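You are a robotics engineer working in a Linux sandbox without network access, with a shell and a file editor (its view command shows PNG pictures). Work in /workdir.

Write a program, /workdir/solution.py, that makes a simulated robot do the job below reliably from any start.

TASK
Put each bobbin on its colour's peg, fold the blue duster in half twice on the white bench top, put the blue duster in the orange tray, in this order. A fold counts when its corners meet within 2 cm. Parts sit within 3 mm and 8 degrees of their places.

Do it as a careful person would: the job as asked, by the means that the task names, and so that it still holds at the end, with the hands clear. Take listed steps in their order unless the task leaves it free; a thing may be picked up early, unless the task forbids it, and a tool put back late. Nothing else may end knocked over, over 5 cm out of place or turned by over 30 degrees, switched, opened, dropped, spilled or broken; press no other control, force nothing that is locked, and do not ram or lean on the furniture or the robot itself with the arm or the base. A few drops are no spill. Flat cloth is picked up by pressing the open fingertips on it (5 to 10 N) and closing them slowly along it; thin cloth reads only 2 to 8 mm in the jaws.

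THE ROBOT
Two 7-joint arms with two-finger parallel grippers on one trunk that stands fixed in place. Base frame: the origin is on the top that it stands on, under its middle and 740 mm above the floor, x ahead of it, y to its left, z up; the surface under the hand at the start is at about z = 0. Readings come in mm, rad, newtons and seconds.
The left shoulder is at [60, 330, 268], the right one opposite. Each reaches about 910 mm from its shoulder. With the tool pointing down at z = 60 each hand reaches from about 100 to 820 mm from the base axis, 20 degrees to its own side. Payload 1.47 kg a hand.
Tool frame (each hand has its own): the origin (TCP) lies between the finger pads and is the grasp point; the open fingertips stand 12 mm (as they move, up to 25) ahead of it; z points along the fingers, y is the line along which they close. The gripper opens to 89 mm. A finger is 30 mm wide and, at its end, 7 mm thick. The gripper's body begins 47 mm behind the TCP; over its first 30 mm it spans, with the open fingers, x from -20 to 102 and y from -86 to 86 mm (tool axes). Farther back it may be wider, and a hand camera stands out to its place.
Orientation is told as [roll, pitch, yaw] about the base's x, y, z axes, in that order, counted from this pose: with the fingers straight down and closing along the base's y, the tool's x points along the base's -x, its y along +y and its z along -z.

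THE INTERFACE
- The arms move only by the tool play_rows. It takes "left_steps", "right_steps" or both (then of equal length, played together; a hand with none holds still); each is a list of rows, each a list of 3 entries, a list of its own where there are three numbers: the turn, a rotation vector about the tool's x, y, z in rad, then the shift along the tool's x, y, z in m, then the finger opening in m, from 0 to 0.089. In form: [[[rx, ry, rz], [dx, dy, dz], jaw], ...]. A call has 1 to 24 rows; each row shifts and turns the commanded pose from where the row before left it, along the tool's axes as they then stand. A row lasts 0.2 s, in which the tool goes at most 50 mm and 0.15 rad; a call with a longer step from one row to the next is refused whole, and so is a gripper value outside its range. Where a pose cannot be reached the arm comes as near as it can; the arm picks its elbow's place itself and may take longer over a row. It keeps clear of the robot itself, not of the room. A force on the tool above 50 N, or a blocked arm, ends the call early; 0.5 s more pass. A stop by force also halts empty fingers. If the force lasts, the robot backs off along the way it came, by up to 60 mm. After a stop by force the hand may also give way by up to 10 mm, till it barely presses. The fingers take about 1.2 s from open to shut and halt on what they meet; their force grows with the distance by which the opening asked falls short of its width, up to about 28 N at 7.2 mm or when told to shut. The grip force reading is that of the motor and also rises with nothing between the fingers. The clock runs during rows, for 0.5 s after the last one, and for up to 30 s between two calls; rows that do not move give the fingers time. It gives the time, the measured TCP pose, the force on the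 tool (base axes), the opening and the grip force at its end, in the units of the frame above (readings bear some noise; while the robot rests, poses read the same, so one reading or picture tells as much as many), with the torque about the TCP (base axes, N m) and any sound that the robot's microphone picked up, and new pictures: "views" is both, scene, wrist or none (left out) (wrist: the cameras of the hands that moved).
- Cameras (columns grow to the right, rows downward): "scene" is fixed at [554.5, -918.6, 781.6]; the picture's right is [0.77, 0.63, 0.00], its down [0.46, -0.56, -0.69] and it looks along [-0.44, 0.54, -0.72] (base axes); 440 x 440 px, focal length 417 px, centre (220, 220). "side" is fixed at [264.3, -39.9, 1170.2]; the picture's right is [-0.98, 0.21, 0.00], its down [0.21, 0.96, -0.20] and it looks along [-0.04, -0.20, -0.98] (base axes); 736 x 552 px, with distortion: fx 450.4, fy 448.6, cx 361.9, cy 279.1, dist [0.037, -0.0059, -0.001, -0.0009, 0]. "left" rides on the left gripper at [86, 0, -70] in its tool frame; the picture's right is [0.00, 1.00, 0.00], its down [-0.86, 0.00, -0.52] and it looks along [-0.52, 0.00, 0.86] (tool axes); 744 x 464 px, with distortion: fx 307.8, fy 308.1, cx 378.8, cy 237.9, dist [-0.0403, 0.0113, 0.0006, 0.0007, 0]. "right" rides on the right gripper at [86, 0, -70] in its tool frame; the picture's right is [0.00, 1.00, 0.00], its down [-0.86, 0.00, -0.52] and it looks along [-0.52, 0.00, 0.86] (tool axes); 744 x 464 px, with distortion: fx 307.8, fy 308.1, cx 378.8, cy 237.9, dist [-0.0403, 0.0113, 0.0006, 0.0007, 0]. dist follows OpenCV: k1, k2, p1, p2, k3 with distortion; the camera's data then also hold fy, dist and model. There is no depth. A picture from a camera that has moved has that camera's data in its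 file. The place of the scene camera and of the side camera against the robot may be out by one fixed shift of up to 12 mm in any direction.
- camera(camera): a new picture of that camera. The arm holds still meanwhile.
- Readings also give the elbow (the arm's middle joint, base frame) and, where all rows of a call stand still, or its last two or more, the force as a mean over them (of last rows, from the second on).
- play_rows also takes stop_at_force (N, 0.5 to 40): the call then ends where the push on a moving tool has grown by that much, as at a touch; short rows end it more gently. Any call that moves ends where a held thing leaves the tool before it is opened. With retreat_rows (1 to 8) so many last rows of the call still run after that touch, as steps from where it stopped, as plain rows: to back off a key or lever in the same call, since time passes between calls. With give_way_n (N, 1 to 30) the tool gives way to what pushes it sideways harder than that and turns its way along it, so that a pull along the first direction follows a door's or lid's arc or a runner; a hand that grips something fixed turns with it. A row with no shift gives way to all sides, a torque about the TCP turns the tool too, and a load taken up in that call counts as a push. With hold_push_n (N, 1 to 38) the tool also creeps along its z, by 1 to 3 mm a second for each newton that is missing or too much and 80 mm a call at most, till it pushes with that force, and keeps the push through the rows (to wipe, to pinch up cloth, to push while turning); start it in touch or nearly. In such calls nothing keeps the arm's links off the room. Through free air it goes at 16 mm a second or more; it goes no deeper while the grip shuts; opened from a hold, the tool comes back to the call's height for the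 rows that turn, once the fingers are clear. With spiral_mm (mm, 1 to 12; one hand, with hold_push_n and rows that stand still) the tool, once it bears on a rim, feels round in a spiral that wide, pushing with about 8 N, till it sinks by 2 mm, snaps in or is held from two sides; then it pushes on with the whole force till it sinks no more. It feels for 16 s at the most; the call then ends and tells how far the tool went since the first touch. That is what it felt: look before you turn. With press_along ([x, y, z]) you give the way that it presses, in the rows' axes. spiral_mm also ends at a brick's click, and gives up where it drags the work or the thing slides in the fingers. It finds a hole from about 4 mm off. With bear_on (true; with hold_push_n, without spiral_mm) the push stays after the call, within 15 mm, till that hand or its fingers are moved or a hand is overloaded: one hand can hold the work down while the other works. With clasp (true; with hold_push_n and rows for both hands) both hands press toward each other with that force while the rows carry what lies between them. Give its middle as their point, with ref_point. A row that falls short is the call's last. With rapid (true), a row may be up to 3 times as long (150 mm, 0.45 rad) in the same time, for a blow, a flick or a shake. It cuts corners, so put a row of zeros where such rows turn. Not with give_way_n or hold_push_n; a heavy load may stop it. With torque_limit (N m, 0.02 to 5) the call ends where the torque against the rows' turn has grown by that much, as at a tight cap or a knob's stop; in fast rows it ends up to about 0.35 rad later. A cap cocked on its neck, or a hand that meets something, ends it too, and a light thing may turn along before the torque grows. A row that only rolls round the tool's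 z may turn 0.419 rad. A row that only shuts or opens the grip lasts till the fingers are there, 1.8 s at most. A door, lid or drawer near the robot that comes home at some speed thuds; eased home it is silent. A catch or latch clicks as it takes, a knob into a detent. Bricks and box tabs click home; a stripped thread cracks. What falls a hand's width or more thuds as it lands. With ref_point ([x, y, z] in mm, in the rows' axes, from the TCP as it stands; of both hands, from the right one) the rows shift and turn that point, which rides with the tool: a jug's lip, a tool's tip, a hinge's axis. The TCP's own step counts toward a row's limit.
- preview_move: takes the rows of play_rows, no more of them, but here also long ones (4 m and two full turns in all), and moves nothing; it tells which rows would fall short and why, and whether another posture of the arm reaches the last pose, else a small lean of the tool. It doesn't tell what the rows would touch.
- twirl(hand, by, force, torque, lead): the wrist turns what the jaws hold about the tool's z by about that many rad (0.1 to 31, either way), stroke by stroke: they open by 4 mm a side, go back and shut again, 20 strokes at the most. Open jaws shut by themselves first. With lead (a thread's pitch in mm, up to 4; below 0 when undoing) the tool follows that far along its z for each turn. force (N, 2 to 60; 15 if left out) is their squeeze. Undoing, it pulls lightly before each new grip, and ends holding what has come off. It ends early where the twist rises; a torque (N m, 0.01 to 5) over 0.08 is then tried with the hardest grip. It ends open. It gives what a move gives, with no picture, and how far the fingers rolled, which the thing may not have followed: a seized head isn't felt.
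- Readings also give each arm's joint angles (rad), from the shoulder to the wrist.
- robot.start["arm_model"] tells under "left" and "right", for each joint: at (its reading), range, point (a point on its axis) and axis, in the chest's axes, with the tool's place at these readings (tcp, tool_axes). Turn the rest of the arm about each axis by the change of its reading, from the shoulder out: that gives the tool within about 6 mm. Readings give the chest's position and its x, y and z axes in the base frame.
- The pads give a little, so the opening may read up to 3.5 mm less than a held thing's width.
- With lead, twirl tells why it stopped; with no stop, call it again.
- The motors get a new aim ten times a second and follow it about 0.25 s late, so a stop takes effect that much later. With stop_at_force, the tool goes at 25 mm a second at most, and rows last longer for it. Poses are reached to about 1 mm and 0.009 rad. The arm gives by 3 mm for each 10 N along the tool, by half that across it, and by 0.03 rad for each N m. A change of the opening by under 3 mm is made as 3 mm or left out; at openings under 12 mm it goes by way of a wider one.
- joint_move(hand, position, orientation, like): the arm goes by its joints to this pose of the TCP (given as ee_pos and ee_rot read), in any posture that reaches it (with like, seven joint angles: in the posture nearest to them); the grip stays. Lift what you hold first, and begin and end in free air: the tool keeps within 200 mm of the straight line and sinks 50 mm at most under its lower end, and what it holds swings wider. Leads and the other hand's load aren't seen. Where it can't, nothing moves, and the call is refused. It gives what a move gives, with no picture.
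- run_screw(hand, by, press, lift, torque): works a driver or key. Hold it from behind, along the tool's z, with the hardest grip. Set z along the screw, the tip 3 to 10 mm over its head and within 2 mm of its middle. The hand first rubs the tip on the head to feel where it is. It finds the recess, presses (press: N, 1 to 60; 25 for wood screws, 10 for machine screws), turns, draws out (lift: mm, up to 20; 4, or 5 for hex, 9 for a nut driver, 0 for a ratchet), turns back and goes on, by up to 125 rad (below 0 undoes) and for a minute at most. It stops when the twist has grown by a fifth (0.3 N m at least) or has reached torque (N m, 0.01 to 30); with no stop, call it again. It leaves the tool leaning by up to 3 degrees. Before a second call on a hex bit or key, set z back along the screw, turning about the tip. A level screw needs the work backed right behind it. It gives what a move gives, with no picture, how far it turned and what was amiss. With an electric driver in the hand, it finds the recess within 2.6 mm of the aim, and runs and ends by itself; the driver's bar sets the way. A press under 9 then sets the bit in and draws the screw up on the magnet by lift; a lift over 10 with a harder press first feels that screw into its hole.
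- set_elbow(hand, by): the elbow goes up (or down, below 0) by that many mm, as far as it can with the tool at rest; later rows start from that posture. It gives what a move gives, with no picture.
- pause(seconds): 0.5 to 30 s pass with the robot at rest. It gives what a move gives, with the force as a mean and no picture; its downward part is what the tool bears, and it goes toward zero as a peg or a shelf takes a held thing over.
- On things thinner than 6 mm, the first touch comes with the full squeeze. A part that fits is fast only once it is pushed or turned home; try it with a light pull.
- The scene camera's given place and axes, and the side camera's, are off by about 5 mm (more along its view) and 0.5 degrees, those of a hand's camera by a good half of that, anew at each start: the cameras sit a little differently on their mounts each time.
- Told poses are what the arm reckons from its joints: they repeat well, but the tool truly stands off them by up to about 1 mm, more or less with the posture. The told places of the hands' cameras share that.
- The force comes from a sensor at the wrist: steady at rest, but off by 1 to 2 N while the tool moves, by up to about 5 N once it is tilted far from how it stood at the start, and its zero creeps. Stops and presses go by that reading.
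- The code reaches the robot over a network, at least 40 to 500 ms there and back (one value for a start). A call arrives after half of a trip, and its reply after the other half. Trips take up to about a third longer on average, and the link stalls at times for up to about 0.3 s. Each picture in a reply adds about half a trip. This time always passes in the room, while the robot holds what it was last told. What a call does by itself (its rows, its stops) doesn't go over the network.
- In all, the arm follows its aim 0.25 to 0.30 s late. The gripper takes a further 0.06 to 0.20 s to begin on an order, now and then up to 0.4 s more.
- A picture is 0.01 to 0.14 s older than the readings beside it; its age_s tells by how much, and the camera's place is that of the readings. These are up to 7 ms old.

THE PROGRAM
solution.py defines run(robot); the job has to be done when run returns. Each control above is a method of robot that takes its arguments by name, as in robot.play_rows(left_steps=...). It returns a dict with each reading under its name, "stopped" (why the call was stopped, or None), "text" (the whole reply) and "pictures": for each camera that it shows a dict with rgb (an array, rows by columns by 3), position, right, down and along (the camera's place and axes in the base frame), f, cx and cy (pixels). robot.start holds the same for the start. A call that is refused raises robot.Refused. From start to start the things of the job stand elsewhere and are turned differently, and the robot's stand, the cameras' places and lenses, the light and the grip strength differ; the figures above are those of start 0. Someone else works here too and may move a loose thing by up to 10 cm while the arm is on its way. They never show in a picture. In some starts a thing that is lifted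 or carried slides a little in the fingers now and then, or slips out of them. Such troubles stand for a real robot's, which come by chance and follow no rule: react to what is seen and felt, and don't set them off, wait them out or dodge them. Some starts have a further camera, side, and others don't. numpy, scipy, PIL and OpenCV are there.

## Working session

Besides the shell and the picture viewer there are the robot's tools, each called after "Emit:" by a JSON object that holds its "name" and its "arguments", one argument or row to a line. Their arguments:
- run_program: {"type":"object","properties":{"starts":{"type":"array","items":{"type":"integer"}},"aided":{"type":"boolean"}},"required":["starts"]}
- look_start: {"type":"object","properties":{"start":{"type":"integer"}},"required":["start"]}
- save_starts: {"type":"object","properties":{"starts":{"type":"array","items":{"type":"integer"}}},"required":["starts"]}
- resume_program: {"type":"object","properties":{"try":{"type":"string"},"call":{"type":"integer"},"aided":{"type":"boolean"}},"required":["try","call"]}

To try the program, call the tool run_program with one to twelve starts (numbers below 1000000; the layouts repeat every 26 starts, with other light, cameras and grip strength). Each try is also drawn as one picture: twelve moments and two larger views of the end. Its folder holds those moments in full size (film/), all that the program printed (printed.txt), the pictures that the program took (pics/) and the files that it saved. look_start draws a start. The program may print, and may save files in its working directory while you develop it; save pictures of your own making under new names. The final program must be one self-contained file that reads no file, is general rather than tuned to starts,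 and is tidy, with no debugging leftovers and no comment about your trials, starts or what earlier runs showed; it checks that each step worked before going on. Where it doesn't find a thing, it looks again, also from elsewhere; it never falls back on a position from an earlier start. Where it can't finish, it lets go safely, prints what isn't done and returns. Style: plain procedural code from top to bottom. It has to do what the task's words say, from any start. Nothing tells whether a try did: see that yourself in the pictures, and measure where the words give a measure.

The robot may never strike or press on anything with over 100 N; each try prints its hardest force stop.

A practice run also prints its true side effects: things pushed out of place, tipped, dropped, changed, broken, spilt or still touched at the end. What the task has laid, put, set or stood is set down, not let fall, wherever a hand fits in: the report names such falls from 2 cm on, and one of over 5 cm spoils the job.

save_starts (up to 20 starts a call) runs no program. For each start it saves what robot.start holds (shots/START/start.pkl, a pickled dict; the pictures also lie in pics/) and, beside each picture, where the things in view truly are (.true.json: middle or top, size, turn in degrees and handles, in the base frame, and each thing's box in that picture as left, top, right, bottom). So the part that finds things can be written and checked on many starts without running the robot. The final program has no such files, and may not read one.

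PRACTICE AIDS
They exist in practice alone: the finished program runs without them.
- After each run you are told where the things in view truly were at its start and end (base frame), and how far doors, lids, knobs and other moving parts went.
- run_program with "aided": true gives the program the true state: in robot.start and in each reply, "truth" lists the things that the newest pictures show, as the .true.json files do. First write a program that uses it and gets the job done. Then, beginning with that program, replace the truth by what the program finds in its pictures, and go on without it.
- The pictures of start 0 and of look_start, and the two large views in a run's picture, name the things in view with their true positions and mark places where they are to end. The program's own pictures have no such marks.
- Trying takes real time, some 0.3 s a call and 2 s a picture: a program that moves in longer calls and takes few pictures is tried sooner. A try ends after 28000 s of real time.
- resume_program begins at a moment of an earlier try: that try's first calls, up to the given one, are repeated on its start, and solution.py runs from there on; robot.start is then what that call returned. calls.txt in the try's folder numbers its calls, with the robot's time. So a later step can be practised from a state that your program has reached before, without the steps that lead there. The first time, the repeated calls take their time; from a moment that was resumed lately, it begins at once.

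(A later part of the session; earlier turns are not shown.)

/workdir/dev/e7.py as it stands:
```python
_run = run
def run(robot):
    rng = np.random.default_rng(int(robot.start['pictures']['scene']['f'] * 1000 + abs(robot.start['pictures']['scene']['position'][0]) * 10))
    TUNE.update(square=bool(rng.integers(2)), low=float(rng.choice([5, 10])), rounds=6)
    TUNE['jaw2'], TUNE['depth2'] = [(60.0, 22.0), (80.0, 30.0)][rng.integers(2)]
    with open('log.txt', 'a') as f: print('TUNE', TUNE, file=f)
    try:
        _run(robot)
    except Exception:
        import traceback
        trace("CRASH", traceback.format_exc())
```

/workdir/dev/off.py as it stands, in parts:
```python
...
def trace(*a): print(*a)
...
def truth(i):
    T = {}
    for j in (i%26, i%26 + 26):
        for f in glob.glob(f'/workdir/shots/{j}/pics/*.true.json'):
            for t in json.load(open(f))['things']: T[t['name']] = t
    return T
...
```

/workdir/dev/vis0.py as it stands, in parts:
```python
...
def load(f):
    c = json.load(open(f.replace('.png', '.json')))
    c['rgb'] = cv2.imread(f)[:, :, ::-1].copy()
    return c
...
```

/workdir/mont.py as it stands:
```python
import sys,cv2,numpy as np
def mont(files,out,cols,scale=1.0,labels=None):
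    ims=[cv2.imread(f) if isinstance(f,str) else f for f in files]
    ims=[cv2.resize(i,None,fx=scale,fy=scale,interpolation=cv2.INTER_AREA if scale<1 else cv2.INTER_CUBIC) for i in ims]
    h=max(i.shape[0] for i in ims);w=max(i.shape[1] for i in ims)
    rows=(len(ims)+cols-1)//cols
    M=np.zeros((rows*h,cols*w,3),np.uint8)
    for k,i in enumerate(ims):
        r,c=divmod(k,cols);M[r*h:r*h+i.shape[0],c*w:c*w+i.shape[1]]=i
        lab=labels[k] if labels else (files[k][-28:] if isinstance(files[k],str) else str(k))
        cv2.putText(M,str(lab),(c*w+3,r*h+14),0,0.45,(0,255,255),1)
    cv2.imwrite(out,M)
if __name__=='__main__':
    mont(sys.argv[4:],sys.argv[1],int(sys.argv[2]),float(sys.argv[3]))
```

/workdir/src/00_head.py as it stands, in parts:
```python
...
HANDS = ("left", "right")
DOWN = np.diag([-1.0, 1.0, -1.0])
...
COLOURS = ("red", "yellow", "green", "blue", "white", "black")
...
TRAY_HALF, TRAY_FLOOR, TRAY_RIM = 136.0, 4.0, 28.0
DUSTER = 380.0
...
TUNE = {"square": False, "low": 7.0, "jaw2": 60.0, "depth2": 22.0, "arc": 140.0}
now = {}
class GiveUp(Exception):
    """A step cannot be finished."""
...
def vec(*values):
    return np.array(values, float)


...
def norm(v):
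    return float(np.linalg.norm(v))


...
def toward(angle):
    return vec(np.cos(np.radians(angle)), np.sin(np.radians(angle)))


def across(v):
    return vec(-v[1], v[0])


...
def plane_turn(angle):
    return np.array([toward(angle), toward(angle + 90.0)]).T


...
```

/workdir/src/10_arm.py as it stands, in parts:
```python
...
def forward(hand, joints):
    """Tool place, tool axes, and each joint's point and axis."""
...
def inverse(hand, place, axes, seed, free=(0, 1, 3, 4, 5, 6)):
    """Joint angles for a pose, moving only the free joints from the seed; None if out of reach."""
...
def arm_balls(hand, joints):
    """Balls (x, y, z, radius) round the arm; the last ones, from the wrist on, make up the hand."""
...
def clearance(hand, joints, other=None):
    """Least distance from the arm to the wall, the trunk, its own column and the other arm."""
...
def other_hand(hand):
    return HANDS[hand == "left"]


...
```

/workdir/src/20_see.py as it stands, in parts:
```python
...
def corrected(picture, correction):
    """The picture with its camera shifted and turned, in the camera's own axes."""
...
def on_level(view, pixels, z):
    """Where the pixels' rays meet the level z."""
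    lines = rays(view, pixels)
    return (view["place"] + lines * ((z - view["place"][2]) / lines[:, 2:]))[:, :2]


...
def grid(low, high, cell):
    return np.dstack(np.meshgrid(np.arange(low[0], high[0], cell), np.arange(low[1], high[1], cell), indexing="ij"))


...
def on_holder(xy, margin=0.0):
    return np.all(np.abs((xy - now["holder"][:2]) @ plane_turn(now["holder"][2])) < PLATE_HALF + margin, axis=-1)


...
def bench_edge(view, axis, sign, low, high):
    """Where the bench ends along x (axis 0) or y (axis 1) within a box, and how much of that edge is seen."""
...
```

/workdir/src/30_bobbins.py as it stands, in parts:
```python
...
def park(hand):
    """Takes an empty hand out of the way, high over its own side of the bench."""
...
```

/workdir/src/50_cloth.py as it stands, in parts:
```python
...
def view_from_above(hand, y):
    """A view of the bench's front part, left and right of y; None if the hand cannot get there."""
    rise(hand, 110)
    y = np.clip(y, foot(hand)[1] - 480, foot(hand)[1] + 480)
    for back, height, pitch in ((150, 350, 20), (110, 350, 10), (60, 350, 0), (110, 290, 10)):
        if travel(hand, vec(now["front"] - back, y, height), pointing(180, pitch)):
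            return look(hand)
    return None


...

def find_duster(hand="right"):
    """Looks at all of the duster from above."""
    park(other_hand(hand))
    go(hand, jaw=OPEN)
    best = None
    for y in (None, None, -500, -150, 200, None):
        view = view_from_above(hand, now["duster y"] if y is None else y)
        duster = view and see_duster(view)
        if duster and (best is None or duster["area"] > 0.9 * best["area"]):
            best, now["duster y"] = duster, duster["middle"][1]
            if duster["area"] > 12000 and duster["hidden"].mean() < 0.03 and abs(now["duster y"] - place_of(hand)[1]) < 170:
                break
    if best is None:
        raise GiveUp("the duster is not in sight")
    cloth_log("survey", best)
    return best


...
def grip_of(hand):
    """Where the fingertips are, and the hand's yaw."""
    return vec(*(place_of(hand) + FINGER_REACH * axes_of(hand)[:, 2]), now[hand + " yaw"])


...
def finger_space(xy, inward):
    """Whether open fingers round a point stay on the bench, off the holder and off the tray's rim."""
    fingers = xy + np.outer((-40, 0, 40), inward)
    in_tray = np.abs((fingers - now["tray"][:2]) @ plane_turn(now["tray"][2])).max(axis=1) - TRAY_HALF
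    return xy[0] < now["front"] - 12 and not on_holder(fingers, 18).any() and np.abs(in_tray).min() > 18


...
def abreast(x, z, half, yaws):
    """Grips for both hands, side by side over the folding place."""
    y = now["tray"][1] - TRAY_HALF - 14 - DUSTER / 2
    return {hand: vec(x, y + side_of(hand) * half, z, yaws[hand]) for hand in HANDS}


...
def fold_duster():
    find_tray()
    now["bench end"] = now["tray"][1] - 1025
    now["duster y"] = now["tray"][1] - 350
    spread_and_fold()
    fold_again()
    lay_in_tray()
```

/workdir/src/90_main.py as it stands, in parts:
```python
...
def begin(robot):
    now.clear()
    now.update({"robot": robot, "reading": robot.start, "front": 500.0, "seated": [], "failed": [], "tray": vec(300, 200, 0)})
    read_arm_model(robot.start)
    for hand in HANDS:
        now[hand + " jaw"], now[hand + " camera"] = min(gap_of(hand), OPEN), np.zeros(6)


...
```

```bash
cd /workdir && python3 - <<'E'
p=open('/workdir/src/50_cloth.py').read()
p=p.replace('''    now["bench end"] = now["tray"][1] - 1025
''','''    find_bench_end()
''')
p=p.replace('''def find_duster(hand''','''def find_bench_end():
    park("left")
    for y in (-560, -760, -400):
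        view = view_from_above("right", y)
        end, length = bench_edge(view, 1, -1, (now["front"] - 200, -1100), (now["front"] - 20, -420)) if view else (0, 0)
        trace("bench end", end, length)
        if length > 120:
            now["bench end"] = max(end + 8, -900)
            return
    raise GiveUp("the end of the bench is not in sight")


def find_duster(hand''')
open('/workdir/src/50_cloth.py','w').write(p)
E
cat > dev/mock.py <<'E'
exec(open('/workdir/dev/off.py').read())
np.set_printoptions(precision=0)
layout=int(sys.argv[1]); T=truth(layout)
FRONT=T['white bench top']['top'][0]+340; TY=T['white bench top']['top'][1]+385; TX=FRONT-190
LO=np.array([-300.,-1100.])
def base():
    im=np.zeros((1100,2100,3),np.uint8); im[:]=(40,65,55)
    im[int(FRONT-680-LO[0]):int(FRONT-LO[0]), int(TY-1025-LO[1]):int(TY+255-LO[1])]=165
    im[int(TX-136-LO[0]):int(TX+136-LO[0]), int(TY-136-LO[1]):int(TY+136-LO[1])]=(160,85,45)
    return im
def poly(pts,ang=0):
    im=base(); m=np.zeros(im.shape[:2],np.uint8)
    cv2.fillPoly(m,[(np.array(pts)-LO)[:,::-1].round().astype(np.int32)],1)
    X,Y=np.nonzero(m); s=(X*toward(ang)[0]+Y*toward(ang)[1])%33<6
    im[X,Y]=np.where(s[:,None],(110,120,135),(50,65,95)); return im
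yc=TY-340
rect=lambda x0,x1,y0,y1:[(x0,y0),(x1,y0),(x1,y1),(x0,y1)]
x=FRONT-130; yl=min(TY-200,200)
STATES={'heap':poly([(x-110,yc-60),(x+20,yc-140),(x+80,yc-20),(x+40,yc+100),(x-90,yc+90)],20),
 'kite':poly([(x,yl+10),(x+95,yl-330),(x+20,yl-352),(x,yl-510),(x-80,yl-300)],15),
 'half':poly(rect(FRONT-240,FRONT-48,yc-190,yc+190)), 'quarter':poly(rect(FRONT-240,FRONT-48,yc,yc+190)), 'tray':poly(rect(TX-95,TX+95,TY-95,TY+95))}
W=['heap']; TAG=['']; worst={}
def cloth_log(tag,duster=None,scene=False):
    print('   LOG',tag,{k:(round(v[0]),v[1]) for k,v in worst.items()}, [grip_of(h).round() for h in HANDS if h+' yaw' in now and now[h+' jaw']<70]); worst.clear()
    W[0]={'hanging':'kite','taut':'half','over2':'quarter','over tray':'tray'}.get(tag,W[0])
def keep(t): pass
st=pickle.load(open('/workdir/shots/0/start.pkl','rb'))
class Robot:
    class Refused(Exception): pass
    def __init__(s):
        s.start=st; s.j={h:np.array(st[h+'_joint angles']) for h in HANDS}; s.jaw={h:89. for h in HANDS}
        s.pose={h:forward(h,s.j[h])[:2] for h in HANDS}; s.t=0
    def read(s,stop=None):
        r={'stopped':stop,'text':'','clock':s.t}
        for h in HANDS:
            r.update({h+'_ee_pos':s.pose[h][0],h+'_ee_rot':Rotation.from_matrix(s.pose[h][1]@DOWN).as_euler('xyz'),h+'_joint angles':s.j[h],h+'_finger_gap':max(s.jaw[h],3.0),h+'_contact_force':[0,0,0]})
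        return r
    def pause(s,seconds): s.t+=seconds; return s.read()
    def preview_move(s,**k): return s.read()
    def joint_move(s,hand,position,orientation,like):
        s.j[hand]=np.array(like); s.pose[hand]=forward(hand,s.j[hand])[:2]; s.t+=2; return s.read()
    def play_rows(s,**k):
        s.t+=0.7
        for i in range(len(k.get('left_steps') or k['right_steps'])):
            s.t+=0.2
            for h in HANDS:
                if h+'_steps' not in k: continue
                r,d,jaw=k[h+'_steps'][i]; p,R=s.pose[h]
                assert norm(d)<=0.05 and norm(r)<=0.15 and 0<=jaw<=0.089,(r,d,jaw)
                s.pose[h]=(p+R@d*1000,R@Rotation.from_rotvec(r).as_matrix()); s.jaw[h]=jaw*1000
                j=inverse(h,*s.pose[h],s.j[h])
                if j is None: print('   UNREACH',h,s.pose[h][0],s.j[h].round(2).tolist())
                else: s.j[h]=j
                c=clearance(h,s.j[h],arm_balls(other_hand(h),s.j[other_hand(h)]))
                if c<worst.get(h,(999,))[0]: worst[h]=(c,s.pose[h][0].round().tolist())
                if 'stop_at_force' in k and s.pose[h][0][2]<26: return s.read('touch')
        return s.read()
    def camera(s,camera):
        p,R=s.pose[camera]; F=R@np.array([[0,1,0],[-0.8554,0,-0.518],[-0.518,0,0.8554]]).T
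        pic={'position':p+R@[86,0,-70],'right':F[:,0],'down':F[:,1],'along':F[:,2],'f':308,'cx':372,'cy':232,'rgb':None}
        v=corrected(pic,np.zeros(6)); px=np.dstack(np.meshgrid(np.arange(744),np.arange(464))).reshape(-1,2)
        xy=(on_level(v,px,2.0)-LO).reshape(464,744,2).astype(np.float32)
        pic['rgb']=cv2.remap(STATES[W[0]],xy[...,1],xy[...,0],cv2.INTER_LINEAR)
        return {'pictures':{camera:pic}}
robot=Robot(); begin(robot); now['reading']=robot.read()
h=T['bobbin holder']; now.update(front=FRONT,holder=vec(*h['centre'][:2],h['yaw']),colours=list(COLOURS))
TUNE['square']=len(sys.argv)>2
fold_duster(); print('time',robot.t)
E
python3 dev/mock.py 0 2>&1 | cut -c1-260
```

```text
?sweep None [ 277. -632.  368.] [-0.93, -0.35, -0.01, 1.99, -0.0, 1.5, 0.8]
?sweep None [ 379. -446.  400.] [-0.35, -0.43, 0.0, 1.96, -0.0, 1.61, 0.0]
?sweep None [381.  89. 358.] [0.63, -0.37, 0.08, 2.08, -0.13, 1.3, -0.84]
?sweep None [300. 200. 350.] [0.68, -0.97, 0.0, 2.52, -0.22, 1.32, 0.7]
tray (265.0, 128.99998474121094) (251.99996948242188, 251.99996948242188) 90.0
?sweep None [379. 446. 400.] [-0.35, -0.43, 0.0, 1.96, -0.0, 1.61, 0.0]
?sweep None [ 300. -560.  350.] [-0.95, -0.69, 0.0, 2.37, 0.3, 1.27, -1.01]
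bench end -903.5 180.0
?sweep None [379. 446. 400.] [-0.35, -0.43, 0.0, 1.96, -0.0, 1.61, 0.0]
?sweep None [ 320. -579.  440.] [-0.95, -0.53, 0.0, 2.01, 0.28, 1.46, -0.95]
?sweep None [ 329. -441.  428.] [-0.27, -0.72, -0.11, 2.12, 0.01, 1.56, -0.38]
?sweep None [ 306. -361.  410.] [0.4, -0.91, -0.23, 2.23, -0.27, 1.66, 0.2]
?sweep None [ 299. -304.  384.] [1.08, -1.1, -0.34, 2.34, -0.54, 1.75, 0.77]
?sweep None [ 300. -221.  350.] [1.75, -1.28, -0.45, 2.45, -0.82, 1.85, 1.34]
   LOG survey {'right': (91, [300.0, -560.0, 350.0])} []
?sweep None [ 286. -137.  279.] [1.18, -0.76, -0.23, 2.54, -0.41, 1.3, 1.25]
?sweep None [ 347. -134.  118.] [0.6, -0.23, 0.0, 2.63, -0.0, 0.74, 1.16]
corner right [ 359. -115.] (array([ 359., -115.]), 0.6469979286193848, (120.0, 120.0), (102.99959557446863, np.float32(6.4998016), 1.8709309001381929))
touched right [ 348. -134.   24.] [-1. -1.]
closed [ 348. -134.   24.] 3.0
   LOG pinched right {'right': (62, [348.0, -134.0, 24.0])} [array([ 348., -134.,   24.,  149.])]
   LOG hanging {'right': (60, [315.0, -292.0, 459.0])} [array([ 315., -766.,  537.,  180.])]
   LOG opened {'right': (55, [316.0, -270.0, 182.0])} [array([315., -72.,  10., 180.])]
?sweep None [379. 446. 400.] [-0.35, -0.43, 0.0, 1.96, -0.0, 1.61, 0.0]
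?sweep None [ 340. -322.  350.] [0.03, -0.83, 0.0, 2.41, -0.01, 1.39, 0.03]
   LOG survey {'right': (83, [315.0, -72.0, 45.0])} []
pair 1.991414492596723 [(array([322., -73.]), 0.0035221523139625788, 0.7), (array([ 414., -404.]), 0.9443258047103882, 0.0)] 174.81976803964156 241.65337708463218
?sweep None [ 395. -393.  118.] [-0.19, -0.26, 0.0, 2.66, -0.0, 0.74, -1.26]
corner right [ 414. -404.] (array([ 415., -403.]), 0.9578673839569092, (120.0, np.float64(81.0)), (92.73230401889208, np.float32(2.8216858), 0.4629965237205481))
touched right [ 395. -393.   24.] [-1.  0.]
closed [ 395. -393.   24.] 3.0
   LOG pinched right {'right': (11, [340.0, -322.0, 350.0])} [array([ 395., -393.,   24.,  242.])]
?sweep None [482. 182. 272.] [0.34, -0.1, 0.0, 2.03, -0.0, 1.22, 0.47]
?sweep None [320. -95. 118.] [1.02, 0.23, 0.0, 2.09, -0.0, 0.82, 0.93]
corner left [322. -73.] (array([323., -76.]), 0.005234942771494389, (120.0, 120.0), (44.39580097955576, np.float32(22.197903), 2.510604089334083))
touched left [323. -98.  24.] [ 0. -1.]
closed [323. -98.  24.] 3.0
   LOG pinched left {'left': (62, [323.0, -98.0, 24.0])} [array([323., -98.,  24., 180.]), array([ 395., -393.,   24.,  242.])]
stretched 172.00001525913402 False [0, 0, 0] [0, 0, 0]
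   LOG taut {'left': (112, [323.0, -98.0, 74.0]), 'right': (65, [361.0, -367.0, 349.0])} [array([350., -39., 390., 167.]), array([ 350., -383.,  390.,  228.])]
lower left None
lower right (array([ 401., -403.]), 0.9582758545875549, (np.float64(52.5), 120.0))
   LOG half laid {'left': (157, [225.0, -39.0, 190.0]), 'right': (40, [332.0, -383.0, 293.0])} [array([290., -39., 135., 167.]), array([ 290., -383.,  135.,  228.])]
   LOG opened {'left': (88, [260.0, -39.0, 50.0]), 'right': (73, [287.0, -384.0, 132.0])} [array([260., -39.,  25., 167.]), array([ 260., -383.,   25.,  228.])]
?sweep None [438. 187. 277.] [0.36, -0.25, 0.0, 2.16, -0.0, 1.23, 0.42]
?sweep None [379. 446. 400.] [-0.35, -0.43, 0.0, 1.96, -0.0, 1.61, 0.0]
?sweep None [ 300. -211.  350.] [0.63, -0.99, 0.0, 2.53, -0.21, 1.32, 0.66]
?sweep None [ 300. -214.  350.] [0.62, -1.0, 0.0, 2.53, -0.21, 1.33, 0.64]
?sweep None [ 384. -174.  440.] [0.57, -0.59, 0.0, 2.07, -0.19, 1.37, 0.58]
?sweep None [ 381. -361.  392.] [-0.12, -0.73, 0.0, 2.27, 0.04, 1.34, -0.13]
?sweep None [ 300. -500.  350.] [-0.81, -0.86, 0.0, 2.47, 0.26, 1.3, -0.85]
?sweep None [ 351. -327.  343.] [0.01, -0.85, 0.0, 2.46, -0.0, 1.3, 0.02]
?sweep None [ 300. -150.  350.] [0.83, -0.83, 0.0, 2.45, -0.27, 1.29, 0.88]
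?sweep None [300. 150. 350.] [1.24, 0.09, 0.0, 1.65, -0.34, 1.31, 1.32]
?sweep None [ 300. -209.  350.] [0.64, -0.99, 0.0, 2.53, -0.21, 1.32, 0.66]
   LOG survey {'left': (98, [260.0, -39.0, 60.0]), 'right': (42, [264.0, -384.0, 150.0])} [array([379., 446., 375., 167.])]
?sweep None [ 385. -388.  118.] [-0.18, -0.3, 0.0, 2.69, -0.0, 0.75, -0.98]
corner right [ 401. -403.] (array([ 402., -403.]), 0.9690167307853699, (120.0, np.float64(100.5)), (93.49503190346815, np.float32(1.7475204), 1.2300365407925355))
touched right [ 386. -388.   24.] [-1.  1.]
closed [ 386. -388.   24.] 3.0
   LOG pinched right {'right': (14, [300.0, -209.0, 350.0])} [array([379., 446., 375., 167.]), array([ 386., -388.,   24.,  227.])]
   LOG hanging {'right': (43, [333.0, -388.0, 279.0])} [array([379., 446., 375., 167.]), array([ 315., -766.,  537.,  180.])]
   LOG opened {'right': (55, [316.0, -270.0, 182.0])} [array([379., 446., 375., 167.]), array([315., -72.,  10., 180.])]
?sweep None [379. 446. 400.] [-0.35, -0.43, 0.0, 1.96, -0.0, 1.61, 0.0]
?sweep None [ 340. -322.  350.] [0.03, -0.83, 0.0, 2.41, -0.01, 1.39, 0.03]
   LOG survey {'right': (83, [315.0, -72.0, 45.0])} [array([379., 446., 375., 167.])]
pair 1.991414492596723 [(array([322., -73.]), 0.0035221523139625788, 0.7), (array([ 414., -404.]), 0.9443258047103882, 0.0)] 174.81976803964156 241.65337708463218
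?sweep None [ 395. -393.  118.] [-0.19, -0.26, 0.0, 2.66, -0.0, 0.74, -1.26]
corner right [ 414. -404.] (array([ 415., -403.]), 0.9578673839569092, (120.0, np.float64(81.0)), (92.73230401889208, np.float32(2.8216858), 0.4629965237205481))
touched right [ 395. -393.   24.] [-1.  0.]
closed [ 395. -393.   24.] 3.0
   LOG pinched right {'right': (11, [340.0, -322.0, 350.0])} [array([379., 446., 375., 167.]), array([ 395., -393.,   24.,  242.])]
?sweep None [482. 182. 272.] [0.34, -0.1, 0.0, 2.03, -0.0, 1.22, 0.47]
?sweep None [320. -95. 118.] [1.02, 0.23, 0.0, 2.09, -0.0, 0.82, 0.93]
corner left [322. -73.] (array([323., -76.]), 0.005234942771494389, (120.0, 120.0), (44.39580097955576, np.float32(22.197903), 2.510604089334083))
touched left [323. -98.  24.] [ 0. -1.]
closed [323. -98.  24.] 3.0
   LOG pinched left {'left': (62, [323.0, -98.0, 24.0])} [array([323., -98.,  24., 180.]), array([ 395., -393.,   24.,  242.])]
stretched 172.00001525913402 False [0, 0, 0] [0, 0, 0]
   LOG taut {'left': (112, [323.0, -98.0, 74.0]), 'right': (65, [361.0, -367.0, 349.0])} [array([350., -39., 390., 167.]), array([ 350., -383.,  390.,  228.])]
lower left None
lower right (array([ 401., -403.]), 0.9582758545875549, (np.float64(52.5), 120.0))
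   LOG half laid {'left': (157, [225.0, -39.0, 190.0]), 'right': (40, [332.0, -383.0, 293.0])} [array([290., -39., 135., 167.]), array([ 290., -383.,  135.,  228.])]
   LOG opened {'left': (88, [260.0, -39.0, 50.0]), 'right': (73, [287.0, -384.0, 132.0])} [array([260., -39.,  25., 167.]), array([ 260., -383.,   25.,  228.])]
?sweep None [438. 187. 277.] [0.36, -0.25, 0.0, 2.16, -0.0, 1.23, 0.42]
?sweep None [379. 446. 400.] [-0.35, -0.43, 0.0, 1.96, -0.0, 1.61, 0.0]
?sweep None [ 300. -211.  350.] [0.63, -0.99, 0.0, 2.53, -0.21, 1.32, 0.66]
?sweep None [ 300. -214.  350.] [0.62, -1.0, 0.0, 2.53, -0.21, 1.33, 0.64]
?sweep None [ 384. -174.  440.] [0.57, -0.59, 0.0, 2.07, -0.19, 1.37, 0.58]
?sweep None [ 381. -361.  392.] [-0.12, -0.73, 0.0, 2.27, 0.04, 1.34, -0.13]
?sweep None [ 300. -500.  350.] [-0.81, -0.86, 0.0, 2.47, 0.26, 1.3, -0.85]
?sweep None [ 351. -327.  343.] [0.01, -0.85, 0.0, 2.46, -0.0, 1.3, 0.02]
?sweep None [ 300. -150.  350.] [0.83, -0.83, 0.0, 2.45, -0.27, 1.29, 0.88]
?sweep None [300. 150. 350.] [1.24, 0.09, 0.0, 1.65, -0.34, 1.31, 1.32]
?sweep None [ 300. -209.  350.] [0.64, -0.99, 0.0, 2.53, -0.21, 1.32, 0.66]
   LOG survey {'left': (98, [260.0, -39.0, 60.0]), 'right': (42, [264.0, -384.0, 150.0])} [array([379., 446., 375., 167.])]
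?sweep None [ 385. -388.  118.] [-0.18, -0.3, 0.0, 2.69, -0.0, 0.75, -0.98]
corner right [ 401. -403.] (array([ 402., -403.]), 0.9690167307853699, (120.0, np.float64(100.5)), (93.49503190346815, np.float32(1.7475204), 1.2300365407925355))
touched right [ 386. -388.   24.] [-1.  1.]
closed [ 386. -388.   24.] 3.0
   LOG pinched right {'right': (14, [300.0, -209.0, 350.0])} [array([379., 446., 375., 167.]), array([ 386., -388.,   24.,  227.])]
   LOG hanging {'right': (43, [333.0, -388.0, 279.0])} [array([379., 446., 375., 167.]), array([ 315., -766.,  537.,  180.])]
   LOG opened {'right': (55, [316.0, -270.0, 182.0])} [array([379., 446., 375., 167.]), array([315., -72.,  10., 180.])]
?sweep None [379. 446. 400.] [-0.35, -0.43, 0.0, 1.96, -0.0, 1.61, 0.0]
?sweep None [ 340. -322.  350.] [0.03, -0.83, 0.0, 2.41, -0.01, 1.39, 0.03]
   LOG survey {'right': (83, [315.0, -72.0, 45.0])} [array([379., 446., 375., 167.])]
pair 1.991414492596723 [(array([322., -73.]), 0.0035221523139625788, 0.7), (array([ 414., -404.]), 0.9443258047103882, 0.0)] 174.81976803964156 241.65337708463218
?sweep None [ 395. -393.  118.] [-0.19, -0.26, 0.0, 2.66, -0.0, 0.74, -1.26]
corner right [ 414. -404.] (array([ 415., -403.]), 0.9578673839569092, (120.0, np.float64(81.0)), (92.73230401889208, np.float32(2.8216858), 0.4629965237205481))
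touched right [ 395. -393.   24.] [-1.  0.]
closed [ 395. -393.   24.] 3.0
   LOG pinched right {'right': (11, [340.0, -322.0, 350.0])} [array([379., 446., 375., 167.]), array([ 395., -393.,   24.,  242.])]
?sweep None [482. 182. 272.] [0.34, -0.1, 0.0, 2.03, -0.0, 1.22, 0.47]
?sweep None [320. -95. 118.] [1.02, 0.23, 0.0, 2.09, -0.0, 0.82, 0.93]
corner left [322. -73.] (array([323., -76.]), 0.005234942771494389, (120.0, 120.0), (44.39580097955576, np.float32(22.197903), 2.510604089334083))
touched left [323. -98.  24.] [ 0. -1.]
closed [323. -98.  24.] 3.0
   LOG pinched left {'left': (62, [323.0, -98.0, 24.0])} [array([323., -98.,  24., 180.]), array([ 395., -393.,   24.,  242.])]
stretched 172.00001525913402 False [0, 0, 0] [0, 0, 0]
   LOG taut {'left': (112, [323.0, -98.0, 74.0]), 'right': (65, [361.0, -367.0, 349.0])} [array([350., -39., 390., 167.]), array([ 350., -383.,  390.,  228.])]
lower left None
lower right (array([ 401., -403.]), 0.9582758545875549, (np.float64(52.5), 120.0))
   LOG half laid {'left': (157, [225.0, -39.0, 190.0]), 'right': (40, [332.0, -383.0, 293.0])} [array([290., -39., 135., 167.]), array([ 290., -383.,  135.,  228.])]
   LOG opened {'left': (88, [260.0, -39.0, 50.0]), 'right': (73, [287.0, -384.0, 132.0])} [array([260., -39.,  25., 167.]), array([ 260., -383.,   25.,  228.])]
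?sweep None [438. 187. 277.] [0.36, -0.25, 0.0, 2.16, -0.0, 1.23, 0.42]
?sweep None [379. 446. 400.] [-0.35, -0.43, 0.0, 1.96, -0.0, 1.61, 0.0]
?sweep None [ 300. -211.  350.] [0.63, -0.99, 0.0, 2.53, -0.21, 1.32, 0.66]
?sweep None [ 300. -214.  350.] [0.62, -1.0, 0.0, 2.53, -0.21, 1.33, 0.64]
?sweep None [ 384. -174.  440.] [0.57, -0.59, 0.0, 2.07, -0.19, 1.37, 0.58]
?sweep None [ 381. -361.  392.] [-0.12, -0.73, 0.0, 2.27, 0.04, 1.34, -0.13]
?sweep None [ 300. -500.  350.] [-0.81, -0.86, 0.0, 2.47, 0.26, 1.3, -0.85]
?sweep None [ 351. -327.  343.] [0.01, -0.85, 0.0, 2.46, -0.0, 1.3, 0.02]
?sweep None [ 300. -150.  350.] [0.83, -0.83, 0.0, 2.45, -0.27, 1.29, 0.88]
?sweep None [300. 150. 350.] [1.24, 0.09, 0.0, 1.65, -0.34, 1.31, 1.32]
?sweep None [ 300. -209.  350.] [0.64, -0.99, 0.0, 2.53, -0.21, 1.32, 0.66]
   LOG survey {'left': (98, [260.0, -39.0, 60.0]), 'right': (42, [264.0, -384.0, 150.0])} [array([379., 446., 375., 167.])]
?sweep None [ 385. -388.  118.] [-0.18, -0.3, 0.0, 2.69, -0.0, 0.75, -0.98]
corner right [ 401. -403.] (array([ 402., -403.]), 0.9690167307853699, (120.0, np.float64(100.5)), (93.49503190346815, np.float32(1.7475204), 1.2300365407925355))
touched right [ 386. -388.   24.] [-1.  1.]
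closed [ 386. -388.   24.] 3.0
   LOG pinched right {'right': (14, [300.0, -209.0, 350.0])} [array([379., 446., 375., 167.]), array([ 386., -388.,   24.,  227.])]
   LOG hanging {'right': (43, [333.0, -388.0, 279.0])} [array([379., 446., 375., 167.]), array([ 315., -766.,  537.,  180.])]
   LOG opened {'right': (55, [316.0, -270.0, 182.0])} [array([379., 446., 375., 167.]), array([315., -72.,  10., 180.])]
?sweep None [379. 446. 400.] [-0.35, -0.43, 0.0, 1.96, -0.0, 1.61, 0.0]
?sweep None [ 340. -322.  350.] [0.03, -0.83, 0.0, 2.41, -0.01, 1.39, 0.03]
   LOG survey {'right': (83, [315.0, -72.0, 45.0])} [array([379., 446., 375., 167.])]
pair 1.991414492596723 [(array([322., -73.]), 0.0035221523139625788, 0.7), (array([ 414., -404.]), 0.9443258047103882, 0.0)] 174.81976803964156 241.65337708463218
?sweep None [ 395. -393.  118.] [-0.19, -0.26, 0.0, 2.66, -0.0, 0.74, -1.26]
corner right [ 414. -404.] (array([ 415., -403.]), 0.9578673839569092, (120.0, np.float64(81.0)), (92.73230401889208, np.float32(2.8216858), 0.4629965237205481))
touched right [ 395. -393.   24.] [-1.  0.]
closed [ 395. -393.   24.] 3.0
   LOG pinched right {'right': (11, [340.0, -322.0, 350.0])} [array([379., 446., 375., 167.]), array([ 395., -393.,   24.,  242.])]
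?sweep None [482. 182. 272.] [0.34, -0.1, 0.0, 2.03, -0.0, 1.22, 0.47]
?sweep None [320. -95. 118.] [1.02, 0.23, 0.0, 2.09, -0.0, 0.82, 0.93]
corner left [322. -73.] (array([323., -76.]), 0.005234942771494389, (120.0, 120.0), (44.39580097955576, np.float32(22.197903), 2.510604089334083))
touched left [323. -98.  24.] [ 0. -1.]
closed [323. -98.  24.] 3.0
   LOG pinched left {'left': (62, [323.0, -98.0, 24.0])} [array([323., -98.,  24., 180.]), array([ 395., -393.,   24.,  242.])]
stretched 172.00001525913402 False [0, 0, 0] [0, 0, 0]
   LOG taut {'left': (112, [323.0, -98.0, 74.0]), 'right': (65, [361.0, -367.0, 349.0])} [array([350., -39., 390., 167.]), array([ 350., -383.,  390.,  228.])]
lower left None
lower right (array([ 401., -403.]), 0.9582758545875549, (np.float64(52.5), 120.0))
   LOG half laid {'left': (157, [225.0, -39.0, 190.0]), 'right': (40, [332.0, -383.0, 293.0])} [array([290., -39., 135., 167.]), array([ 290., -383.,  135.,  228.])]
   LOG opened {'left': (88, [260.0, -39.0, 50.0]), 'right': (73, [287.0, -384.0, 132.0])} [array([260., -39.,  25., 167.]), array([ 260., -383.,   25.,  228.])]
?sweep None [438. 187. 277.] [0.36, -0.25, 0.0, 2.16, -0.0, 1.23, 0.42]
?sweep None [379. 446. 400.] [-0.35, -0.43, 0.0, 1.96, -0.0, 1.61, 0.0]
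?sweep None [ 300. -211.  350.] [0.63, -0.99, 0.0, 2.53, -0.21, 1.32, 0.66]
?sweep None [ 300. -214.  350.] [0.62, -1.0, 0.0, 2.53, -0.21, 1.33, 0.64]
?sweep None [ 384. -174.  440.] [0.57, -0.59, 0.0, 2.07, -0.19, 1.37, 0.58]
?sweep None [ 381. -361.  392.] [-0.12, -0.73, 0.0, 2.27, 0.04, 1.34, -0.13]
?sweep None [ 300. -500.  350.] [-0.81, -0.86, 0.0, 2.47, 0.26, 1.3, -0.85]
?sweep None [ 351. -327.  343.] [0.01, -0.85, 0.0, 2.46, -0.0, 1.3, 0.02]
?sweep None [ 300. -150.  350.] [0.83, -0.83, 0.0, 2.45, -0.27, 1.29, 0.88]
?sweep None [300. 150. 350.] [1.24, 0.09, 0.0, 1.65, -0.34, 1.31, 1.32]
?sweep None [ 300. -209.  350.] [0.64, -0.99, 0.0, 2.53, -0.21, 1.32, 0.66]
   LOG survey {'left': (98, [260.0, -39.0, 60.0]), 'right': (42, [264.0, -384.0, 150.0])} [array([379., 446., 375., 167.])]
?sweep None [ 385. -388.  118.] [-0.18, -0.3, 0.0, 2.69, -0.0, 0.75, -0.98]
corner right [ 401. -403.] (array([ 402., -403.]), 0.9690167307853699, (120.0, np.float64(100.5)), (93.49503190346815, np.float32(1.7475204), 1.2300365407925355))
touched right [ 386. -388.   24.] [-1.  1.]
closed [ 386. -388.   24.] 3.0
   LOG pinched right {'right': (14, [300.0, -209.0, 350.0])} [array([379., 446., 375., 167.]), array([ 386., -388.,   24.,  227.])]
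   LOG hanging {'right': (43, [333.0, -388.0, 279.0])} [array([379., 446., 375., 167.]), array([ 315., -766.,  537.,  180.])]
   LOG opened {'right': (55, [316.0, -270.0, 182.0])} [array([379., 446., 375., 167.]), array([315., -72.,  10., 180.])]
?sweep None [379. 446. 400.] [-0.35, -0.43, 0.0, 1.96, -0.0, 1.61, 0.0]
?sweep None [ 340. -322.  350.] [0.03, -0.83, 0.0, 2.41, -0.01, 1.39, 0.03]
   LOG survey {'right': (83, [315.0, -72.0, 45.0])} [array([379., 446., 375., 167.])]
pair 1.991414492596723 [(array([322., -73.]), 0.0035221523139625788, 0.7), (array([ 414., -404.]), 0.9443258047103882, 0.0)] 174.81976803964156 241.65337708463218
?sweep None [ 395. -393.  118.] [-0.19, -0.26, 0.0, 2.66, -0.0, 0.74, -1.26]
corner right [ 414. -404.] (array([ 415., -403.]), 0.9578673839569092, (120.0, np.float64(81.0)), (92.73230401889208, np.float32(2.8216858), 0.4629965237205481))
touched right [ 395. -393.   24.] [-1.  0.]
closed [ 395. -393.   24.] 3.0
   LOG pinched right {'right': (11, [340.0, -322.0, 350.0])} [array([379., 446., 375., 167.]), array([ 395., -393.,   24.,  242.])]
?sweep None [482. 182. 272.] [0.34, -0.1, 0.0, 2.03, -0.0, 1.22, 0.47]
?sweep None [320. -95. 118.] [1.02, 0.23, 0.0, 2.09, -0.0, 0.82, 0.93]
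corner left [322. -73.] (array([323., -76.]), 0.005234942771494389, (120.0, 120.0), (44.39580097955576, np.float32(22.197903), 2.510604089334083))
touched left [323. -98.  24.] [ 0. -1.]
closed [323. -98.  24.] 3.0
   LOG pinched left {'left': (62, [323.0, -98.0, 24.0])} [array([323., -98.,  24., 180.]), array([ 395., -393.,   24.,  242.])]
stretched 172.00001525913402 False [0, 0, 0] [0, 0, 0]
   LOG taut {'left': (112, [323.0, -98.0, 74.0]), 'right': (65, [361.0, -367.0, 349.0])} [array([350., -39., 390., 167.]), array([ 350., -383.,  390.,  228.])]
lower left None
lower right (array([ 401., -403.]), 0.9582758545875549, (np.float64(52.5), 120.0))
   LOG half laid {'left': (157, [225.0, -39.0, 190.0]), 'right': (40, [332.0, -383.0, 293.0])} [array([290., -39., 135., 167.]), array([ 290., -383.,  135.,  228.])]
   LOG opened {'left': (88, [260.0, -39.0, 50.0]), 'right': (73, [287.0, -384.0, 132.0])} [array([260., -39.,  25., 167.]), array([ 260., -383.,   25.,  228.])]
?sweep None [438. 187. 277.] [0.36, -0.25, 0.0, 2.16, -0.0, 1.23, 0.42]
?sweep None [379. 446. 400.] [-0.35, -0.43, 0.0, 1.96, -0.0, 1.61, 0.0]
?sweep None [ 300. -211.  350.] [0.63, -0.99, 0.0, 2.53, -0.21, 1.32, 0.66]
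?sweep None [ 300. -214.  350.] [0.62, -1.0, 0.0, 2.53, -0.21, 1.33, 0.64]
?sweep None [ 384. -174.  440.] [0.57, -0.59, 0.0, 2.07, -0.19, 1.37, 0.58]
?sweep None [ 381. -361.  392.] [-0.12, -0.73, 0.0, 2.27, 0.04, 1.34, -0.13]
?sweep None [ 300. -500.  350.] [-0.81, -0.86, 0.0, 2.47, 0.26, 1.3, -0.85]
?sweep None [ 351. -327.  343.] [0.01, -0.85, 0.0, 2.46, -0.0, 1.3, 0.02]
?sweep None [ 300. -150.  350.] [0.83, -0.83, 0.0, 2.45, -0.27, 1.29, 0.88]
?sweep None [300. 150. 350.] [1.24, 0.09, 0.0, 1.65, -0.34, 1.31, 1.32]
?sweep None [ 300. -209.  350.] [0.64, -0.99, 0.0, 2.53, -0.21, 1.32, 0.66]
   LOG survey {'left': (98, [260.0, -39.0, 60.0]), 'right': (42, [264.0, -384.0, 150.0])} [array([379., 446., 375., 167.])]
?sweep None [ 385. -388.  118.] [-0.18, -0.3, 0.0, 2.69, -0.0, 0.75, -0.98]
corner right [ 401. -403.] (array([ 402., -403.]), 0.9690167307853699, (120.0, np.float64(100.5)), (93.49503190346815, np.float32(1.7475204), 1.2300365407925355))
touched right [ 386. -388.   24.] [-1.  1.]
closed [ 386. -388.   24.] 3.0
   LOG pinched right {'right': (14, [300.0, -209.0, 350.0])} [array([379., 446., 375., 167.]), array([ 386., -388.,   24.,  227.])]
   LOG hanging {'right': (43, [333.0, -388.0, 279.0])} [array([379., 446., 375., 167.]), array([ 315., -766.,  537.,  180.])]
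   LOG opened {'right': (55, [316.0, -270.0, 182.0])} [array([379., 446., 375., 167.]), array([315., -72.,  10., 180.])]
?sweep None [379. 446. 400.] [-0.35, -0.43, 0.0, 1.96, -0.0, 1.61, 0.0]
?sweep None [ 340. -322.  350.] [0.03, -0.83, 0.0, 2.41, -0.01, 1.39, 0.03]
   LOG survey {'right': (83, [315.0, -72.0, 45.0])} [array([379., 446., 375., 167.])]
pair 1.991414492596723 [(array([322., -73.]), 0.0035221523139625788, 0.7), (array([ 414., -404.]), 0.9443258047103882, 0.0)] 174.81976803964156 241.65337708463218
?sweep None [ 395. -393.  118.] [-0.19, -0.26, 0.0, 2.66, -0.0, 0.74, -1.26]
corner right [ 414. -404.] (array([ 415., -403.]), 0.9578673839569092, (120.0, np.float64(81.0)), (92.73230401889208, np.float32(2.8216858), 0.4629965237205481))
touched right [ 395. -393.   24.] [-1.  0.]
closed [ 395. -393.   24.] 3.0
   LOG pinched right {'right': (11, [340.0, -322.0, 350.0])} [array([379., 446., 375., 167.]), array([ 395., -393.,   24.,  242.])]
?sweep None [482. 182. 272.] [0.34, -0.1, 0.0, 2.03, -0.0, 1.22, 0.47]
?sweep None [320. -95. 118.] [1.02, 0.23, 0.0, 2.09, -0.0, 0.82, 0.93]
corner left [322. -73.] (array([323., -76.]), 0.005234942771494389, (120.0, 120.0), (44.39580097955576, np.float32(22.197903), 2.510604089334083))
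touched left [323. -98.  24.] [ 0. -1.]
closed [323. -98.  24.] 3.0
   LOG pinched left {'left': (62, [323.0, -98.0, 24.0])} [array([323., -98.,  24., 180.]), array([ 395., -393.,   24.,  242.])]
stretched 172.00001525913402 False [0, 0, 0] [0, 0, 0]
   LOG taut {'left': (112, [323.0, -98.0, 74.0]), 'right': (65, [361.0, -367.0, 349.0])} [array([350., -39., 390., 167.]), array([ 350., -383.,  390.,  228.])]
lower left None
lower right (array([ 401., -403.]), 0.9582758545875549, (np.float64(52.5), 120.0))
   LOG half laid {'left': (157, [225.0, -39.0, 190.0]), 'right': (40, [332.0, -383.0, 293.0])} [array([290., -39., 135., 167.]), array([ 290., -383.,  135.,  228.])]
   LOG opened {'left': (88, [260.0, -39.0, 50.0]), 'right': (73, [287.0, -384.0, 132.0])} [array([260., -39.,  25., 167.]), array([ 260., -383.,   25.,  228.])]
?sweep None [438. 187. 277.] [0.36, -0.25, 0.0, 2.16, -0.0, 1.23, 0.42]
?sweep None [379. 446. 400.] [-0.35, -0.43, 0.0, 1.96, -0.0, 1.61, 0.0]
?sweep None [ 300. -211.  350.] [0.63, -0.99, 0.0, 2.53, -0.21, 1.32, 0.66]
?sweep None [ 300. -214.  350.] [0.62, -1.0, 0.0, 2.53, -0.21, 1.33, 0.64]
?sweep None [ 384. -174.  440.] [0.57, -0.59, 0.0, 2.07, -0.19, 1.37, 0.58]
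?sweep None [ 381. -361.  392.] [-0.12, -0.73, 0.0, 2.27, 0.04, 1.34, -0.13]
?sweep None [ 300. -500.  350.] [-0.81, -0.86, 0.0, 2.47, 0.26, 1.3, -0.85]
?sweep None [ 351. -327.  343.] [0.01, -0.85, 0.0, 2.46, -0.0, 1.3, 0.02]
?sweep None [ 300. -150.  350.] [0.83, -0.83, 0.0, 2.45, -0.27, 1.29, 0.88]
?sweep None [300. 150. 350.] [1.24, 0.09, 0.0, 1.65, -0.34, 1.31, 1.32]
?sweep None [ 300. -209.  350.] [0.64, -0.99, 0.0, 2.53, -0.21, 1.32, 0.66]
   LOG survey {'left': (98, [260.0, -39.0, 60.0]), 'right': (42, [264.0, -384.0, 150.0])} [array([379., 446., 375., 167.])]
?sweep None [ 385. -388.  118.] [-0.18, -0.3, 0.0, 2.69, -0.0, 0.75, -0.98]
corner right [ 401. -403.] (array([ 402., -403.]), 0.9690167307853699, (120.0, np.float64(100.5)), (93.49503190346815, np.float32(1.7475204), 1.2300365407925355))
touched right [ 386. -388.   24.] [-1.  1.]
closed [ 386. -388.   24.] 3.0
   LOG pinched right {'right': (14, [300.0, -209.0, 350.0])} [array([379., 446., 375., 167.]), array([ 386., -388.,   24.,  227.])]
   LOG hanging {'right': (43, [333.0, -388.0, 279.0])} [array([379., 446., 375., 167.]), array([ 315., -766.,  537.,  180.])]
   LOG opened {'right': (55, [316.0, -270.0, 182.0])} [array([379., 446., 375., 167.]), array([315., -72.,  10., 180.])]
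?sweep None [379. 446. 400.] [-0.35, -0.43, 0.0, 1.96, -0.0, 1.61, 0.0]
?sweep None [ 340. -322.  350.] [0.03, -0.83, 0.0, 2.41, -0.01, 1.39, 0.03]
   LOG survey {'right': (83, [315.0, -72.0, 45.0])} [array([379., 446., 375., 167.])]
pair 1.991414492596723 [(array([322., -73.]), 0.0035221523139625788, 0.7), (array([ 414., -404.]), 0.9443258047103882, 0.0)] 174.81976803964156 241.65337708463218
?sweep None [ 395. -393.  118.] [-0.19, -0.26, 0.0, 2.66, -0.0, 0.74, -1.26]
corner right [ 414. -404.] (array([ 415., -403.]), 0.9578673839569092, (120.0, np.float64(81.0)), (92.73230401889208, np.float32(2.8216858), 0.4629965237205481))
touched right [ 395. -393.   24.] [-1.  0.]
closed [ 395. -393.   24.] 3.0
   LOG pinched right {'right': (11, [340.0, -322.0, 350.0])} [array([379., 446., 375., 167.]), array([ 395., -393.,   24.,  242.])]
?sweep None [482. 182. 272.] [0.34, -0.1, 0.0, 2.03, -0.0, 1.22, 0.47]
?sweep None [320. -95. 118.] [1.02, 0.23, 0.0, 2.09, -0.0, 0.82, 0.93]
corner left [322. -73.] (array([323., -76.]), 0.005234942771494389, (120.0, 120.0), (44.39580097955576, np.float32(22.197903), 2.510604089334083))
touched left [323. -98.  24.] [ 0. -1.]
closed [323. -98.  24.] 3.0
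   LOG pinched left {'left': (62, [323.0, -98.0, 24.0])} [array([323., -98.,  24., 180.]), array([ 395., -393.,   24.,  242.])]
stretched 172.00001525913402 False [0, 0, 0] [0, 0, 0]
   LOG taut {'left': (112, [323.0, -98.0, 74.0]), 'right': (65, [361.0, -367.0, 349.0])} [array([350., -39., 390., 167.]), array([ 350., -383.,  390.,  228.])]
lower left None
lower right (array([ 401., -403.]), 0.9582758545875549, (np.float64(52.5), 120.0))
   LOG half laid {'left': (157, [225.0, -39.0, 190.0]), 'right': (40, [332.0, -383.0, 293.0])} [array([290., -39., 135., 167.]), array([ 290., -383.,  135.,  228.])]
   LOG opened {'left': (88, [260.0, -39.0, 50.0]), 'right': (73, [287.0, -384.0, 132.0])} [array([260., -39.,  25., 167.]), array([ 260., -383.,   25.,  228.])]
Traceback (most recent call last):
  File "/workdir/dev/mock.py", line 68, in <module>
    fold_duster(); print('time',robot.t)
    ~~~~~~~~~~~^^
  File "<string>", line 1519, in fold_duster
  File "<string>", line 1451, in spread_and_fold
GiveUp: the duster could not be spread out
```

```bash
cd /workdir && python3 - <<'E'
p=open('/workdir/src/50_cloth.py').read()
p=p.replace('''    for back, height, pitch in ((150, 350, 20), (110, 350, 10), (60, 350, 0), (110, 290, 10)):
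''','''    for back, height, pitch in ((75, 350, 4), (50, 350, 0), (110, 290, 8)):
''')
p=p.replace('''    fingers = xy + np.outer((-40, 0, 40), inward)
    in_tray = np.abs((fingers - now["tray"][:2]) @ plane_turn(now["tray"][2])).max(axis=1) - TRAY_HALF
    return xy[0] < now["front"] - 12 and not on_holder(fingers, 18).any() and np.abs(in_tray).min() > 18
''','''    fingers = xy + np.array([s * inward + t * across(inward) for s in (-38, -15, 15, 38) for t in (-15, 0, 15)])
    beyond = np.abs((fingers - now["tray"][:2]) @ plane_turn(now["tray"][2])) - (TRAY_HALF - 15)
    off_tray = np.linalg.norm(np.maximum(beyond, 0), axis=1).min() > 18 or beyond.max() < 0
    return xy[0] < now["front"] - 12 and not on_holder(fingers, 6).any() and off_tray
''')
p=p.replace('''    y = now["tray"][1] - TRAY_HALF - 14 - DUSTER / 2
    return''','''    for y in now["tray"][1] - TRAY_HALF - DUSTER / 2 - vec(32, 22, 14):
        if not on_holder(grid((now["front"] - 240, y - DUSTER / 2), (now["front"], y), 10.0)).any():
            break
    return''')
open('/workdir/src/50_cloth.py','w').write(p)
p=open('/workdir/dev/mock.py').read()
p=p.replace("def keep(t): pass","""def keep(t): pass
def trace(*a):
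    if a[0] in ('lower','pair','box','edge','bench end','tray'): print(str(a).replace('np.float64','').replace('array','')[:170])""")
p=p.replace("yc=TY-340","yc=TY-358").replace("TUNE['square']=","TUNE['rounds']=4; TUNE['square']=")
p=p.replace(", [grip_of(h).round() for h in HANDS if h+' yaw' in now and now[h+' jaw']<70]); worst",", round(robot.t)); worst")
open('/workdir/dev/mock.py','w').write(p)
E
python3 dev/mock.py 0 2>&1 | cut -c1-170 | head -60
```

```text
('tray', (271.0, 128.99998474121094), (251.99996948242188, 251.99996948242188), 90.0)
('bench end', -903.5, (180.0))
   LOG survey {'right': (147, [375.0, -560.0, 350.0])} 15
   LOG pinched right {'right': (62, [349.0, -151.0, 24.0])} 27
   LOG hanging {'right': (56, [315.0, -274.0, 438.0])} 35
   LOG opened {'right': (55, [316.0, -270.0, 182.0])} 44
   LOG survey {'right': (83, [315.0, -72.0, 45.0])} 52
('pair', (2.0004258118453393), [(([323., -75.]), 0.004738705698400736, 0.7), (([ 414., -404.]), 0.9537928700447083, 0.0)], 177.6488745260886, 242.0662118580973)
   LOG pinched right {'right': (59, [375.0, -322.0, 350.0])} 64
   LOG pinched left {'left': (62, [324.0, -97.0, 24.0])} 78
   LOG taut {'left': (112, [324.0, -97.0, 74.0]), 'right': (68, [360.0, -380.0, 356.0])} 84
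('lower', 'left', None)
('lower', 'right', (([ 401., -421.]), 0.9570433497428894, ((55.5), 120.0)))
   LOG half laid {'left': (158, [225.0, -57.0, 190.0]), 'right': (46, [319.0, -401.0, 280.0])} 90
   LOG opened {'left': (88, [260.0, -57.0, 50.0]), 'right': (40, [275.0, -401.0, 105.0])} 94
   LOG survey {'left': (98, [260.0, -57.0, 60.0]), 'right': (42, [261.0, -401.0, 103.0])} 113
('pair', (2.385348720083311), [(([402., -45.]), 0.9705612063407898, 0.0), (([ 402., -421.]), 0.9645655155181885, 0.0)], 133.30035804696462, 226.86556180208362)
   LOG pinched left {'left': (62, [386.0, -60.0, 24.0])} 129
   LOG pinched right {'right': (62, [386.0, -406.0, 24.0])} 142
   LOG taut {'left': (112, [386.0, -60.0, 74.0]), 'right': (71, [358.0, -399.0, 356.0])} 146
('lower', 'left', (([401., -45.]), 0.9581573605537415, (120.0, (58.5))))
('lower', 'right', (([ 401., -421.]), 0.9580983519554138, ((51.0), 120.0)))
   LOG half laid {'left': (152, [225.0, -57.0, 190.0]), 'right': (46, [319.0, -401.0, 280.0])} 152
   LOG over {'left': (70, [385.0, -61.0, 32.0]), 'right': (70, [385.0, -405.0, 32.0])} 156
   LOG opened {'left': (70, [385.0, -61.0, 32.0]), 'right': (70, [385.0, -405.0, 32.0])} 158
   LOG survey {'left': (80, [385.0, -61.0, 42.0]), 'right': (80, [385.0, -405.0, 42.0])} 178
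('box', ([ 306., -233.]), ([ -0., 378.]), ([192.,   0.]), 0.9980591519610141)
('edge', ([ 306., -422.]), ([2., 2., 2.]), (5.6238641491290764e-05))
   LOG pinched right {'right': (62, [306.0, -400.0, 24.0])} 190
   LOG apex {'right': (53, [307.0, -233.0, 177.0])} 194
   LOG over2 {'right': (60, [307.0, -222.0, 175.0])} 199
   LOG opened {'right': (75, [306.0, -66.0, 37.0])} 201
('tray', (271.0, 124.49998474121094), (254.99996948242188, 251.99996948242188), 90.0)
   LOG survey {'right': (85, [306.0, -66.0, 47.0]), 'left': (132, [375.0, 129.0, 350.0])} 214
('box', ([ 306., -138.]), ([ -0., 189.]), ([192.,   0.]), 0.9952996157262636)
('edge', ([ 306., -233.]), ([1., 2., 2.]), (0.0002843894166346672))
   LOG pinched left {'left': (62, [306.0, -211.0, 24.0])} 227
   LOG over tray {'left': (64, [275.0, 223.0, 244.0])} 234
   LOG opened {'left': (53, [271.0, 194.0, 174.0])} 241
   LOG survey {'left': (89, [271.0, 52.0, 51.0])} 253
time 252.69999999999703
```

```bash
cd /workdir && sed -i 's/((75, 350, 4), (50, 350, 0), (110, 290, 8))/((70, 350, -2), (50, 350, 0), (110, 290, 8))/' src/50_cloth.py && for l in 24 11 15; do python3 dev/mock.py $l sq 2>&1 | cut -c1-150 | grep -i "unreach\|error\|GiveUp\|time\|(-\?[0-9],\|(1[0-9],\|(2[0-9]," | head -8; done; python3 build.py dev/e7.py
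```

```text
    fold_duster(); print('time',robot.t)
GiveUp: the duster could not be spread out
time 230.09999999999744
    fold_duster(); print('time',robot.t)
GiveUp: the duster could not be spread out
1622 lines
```

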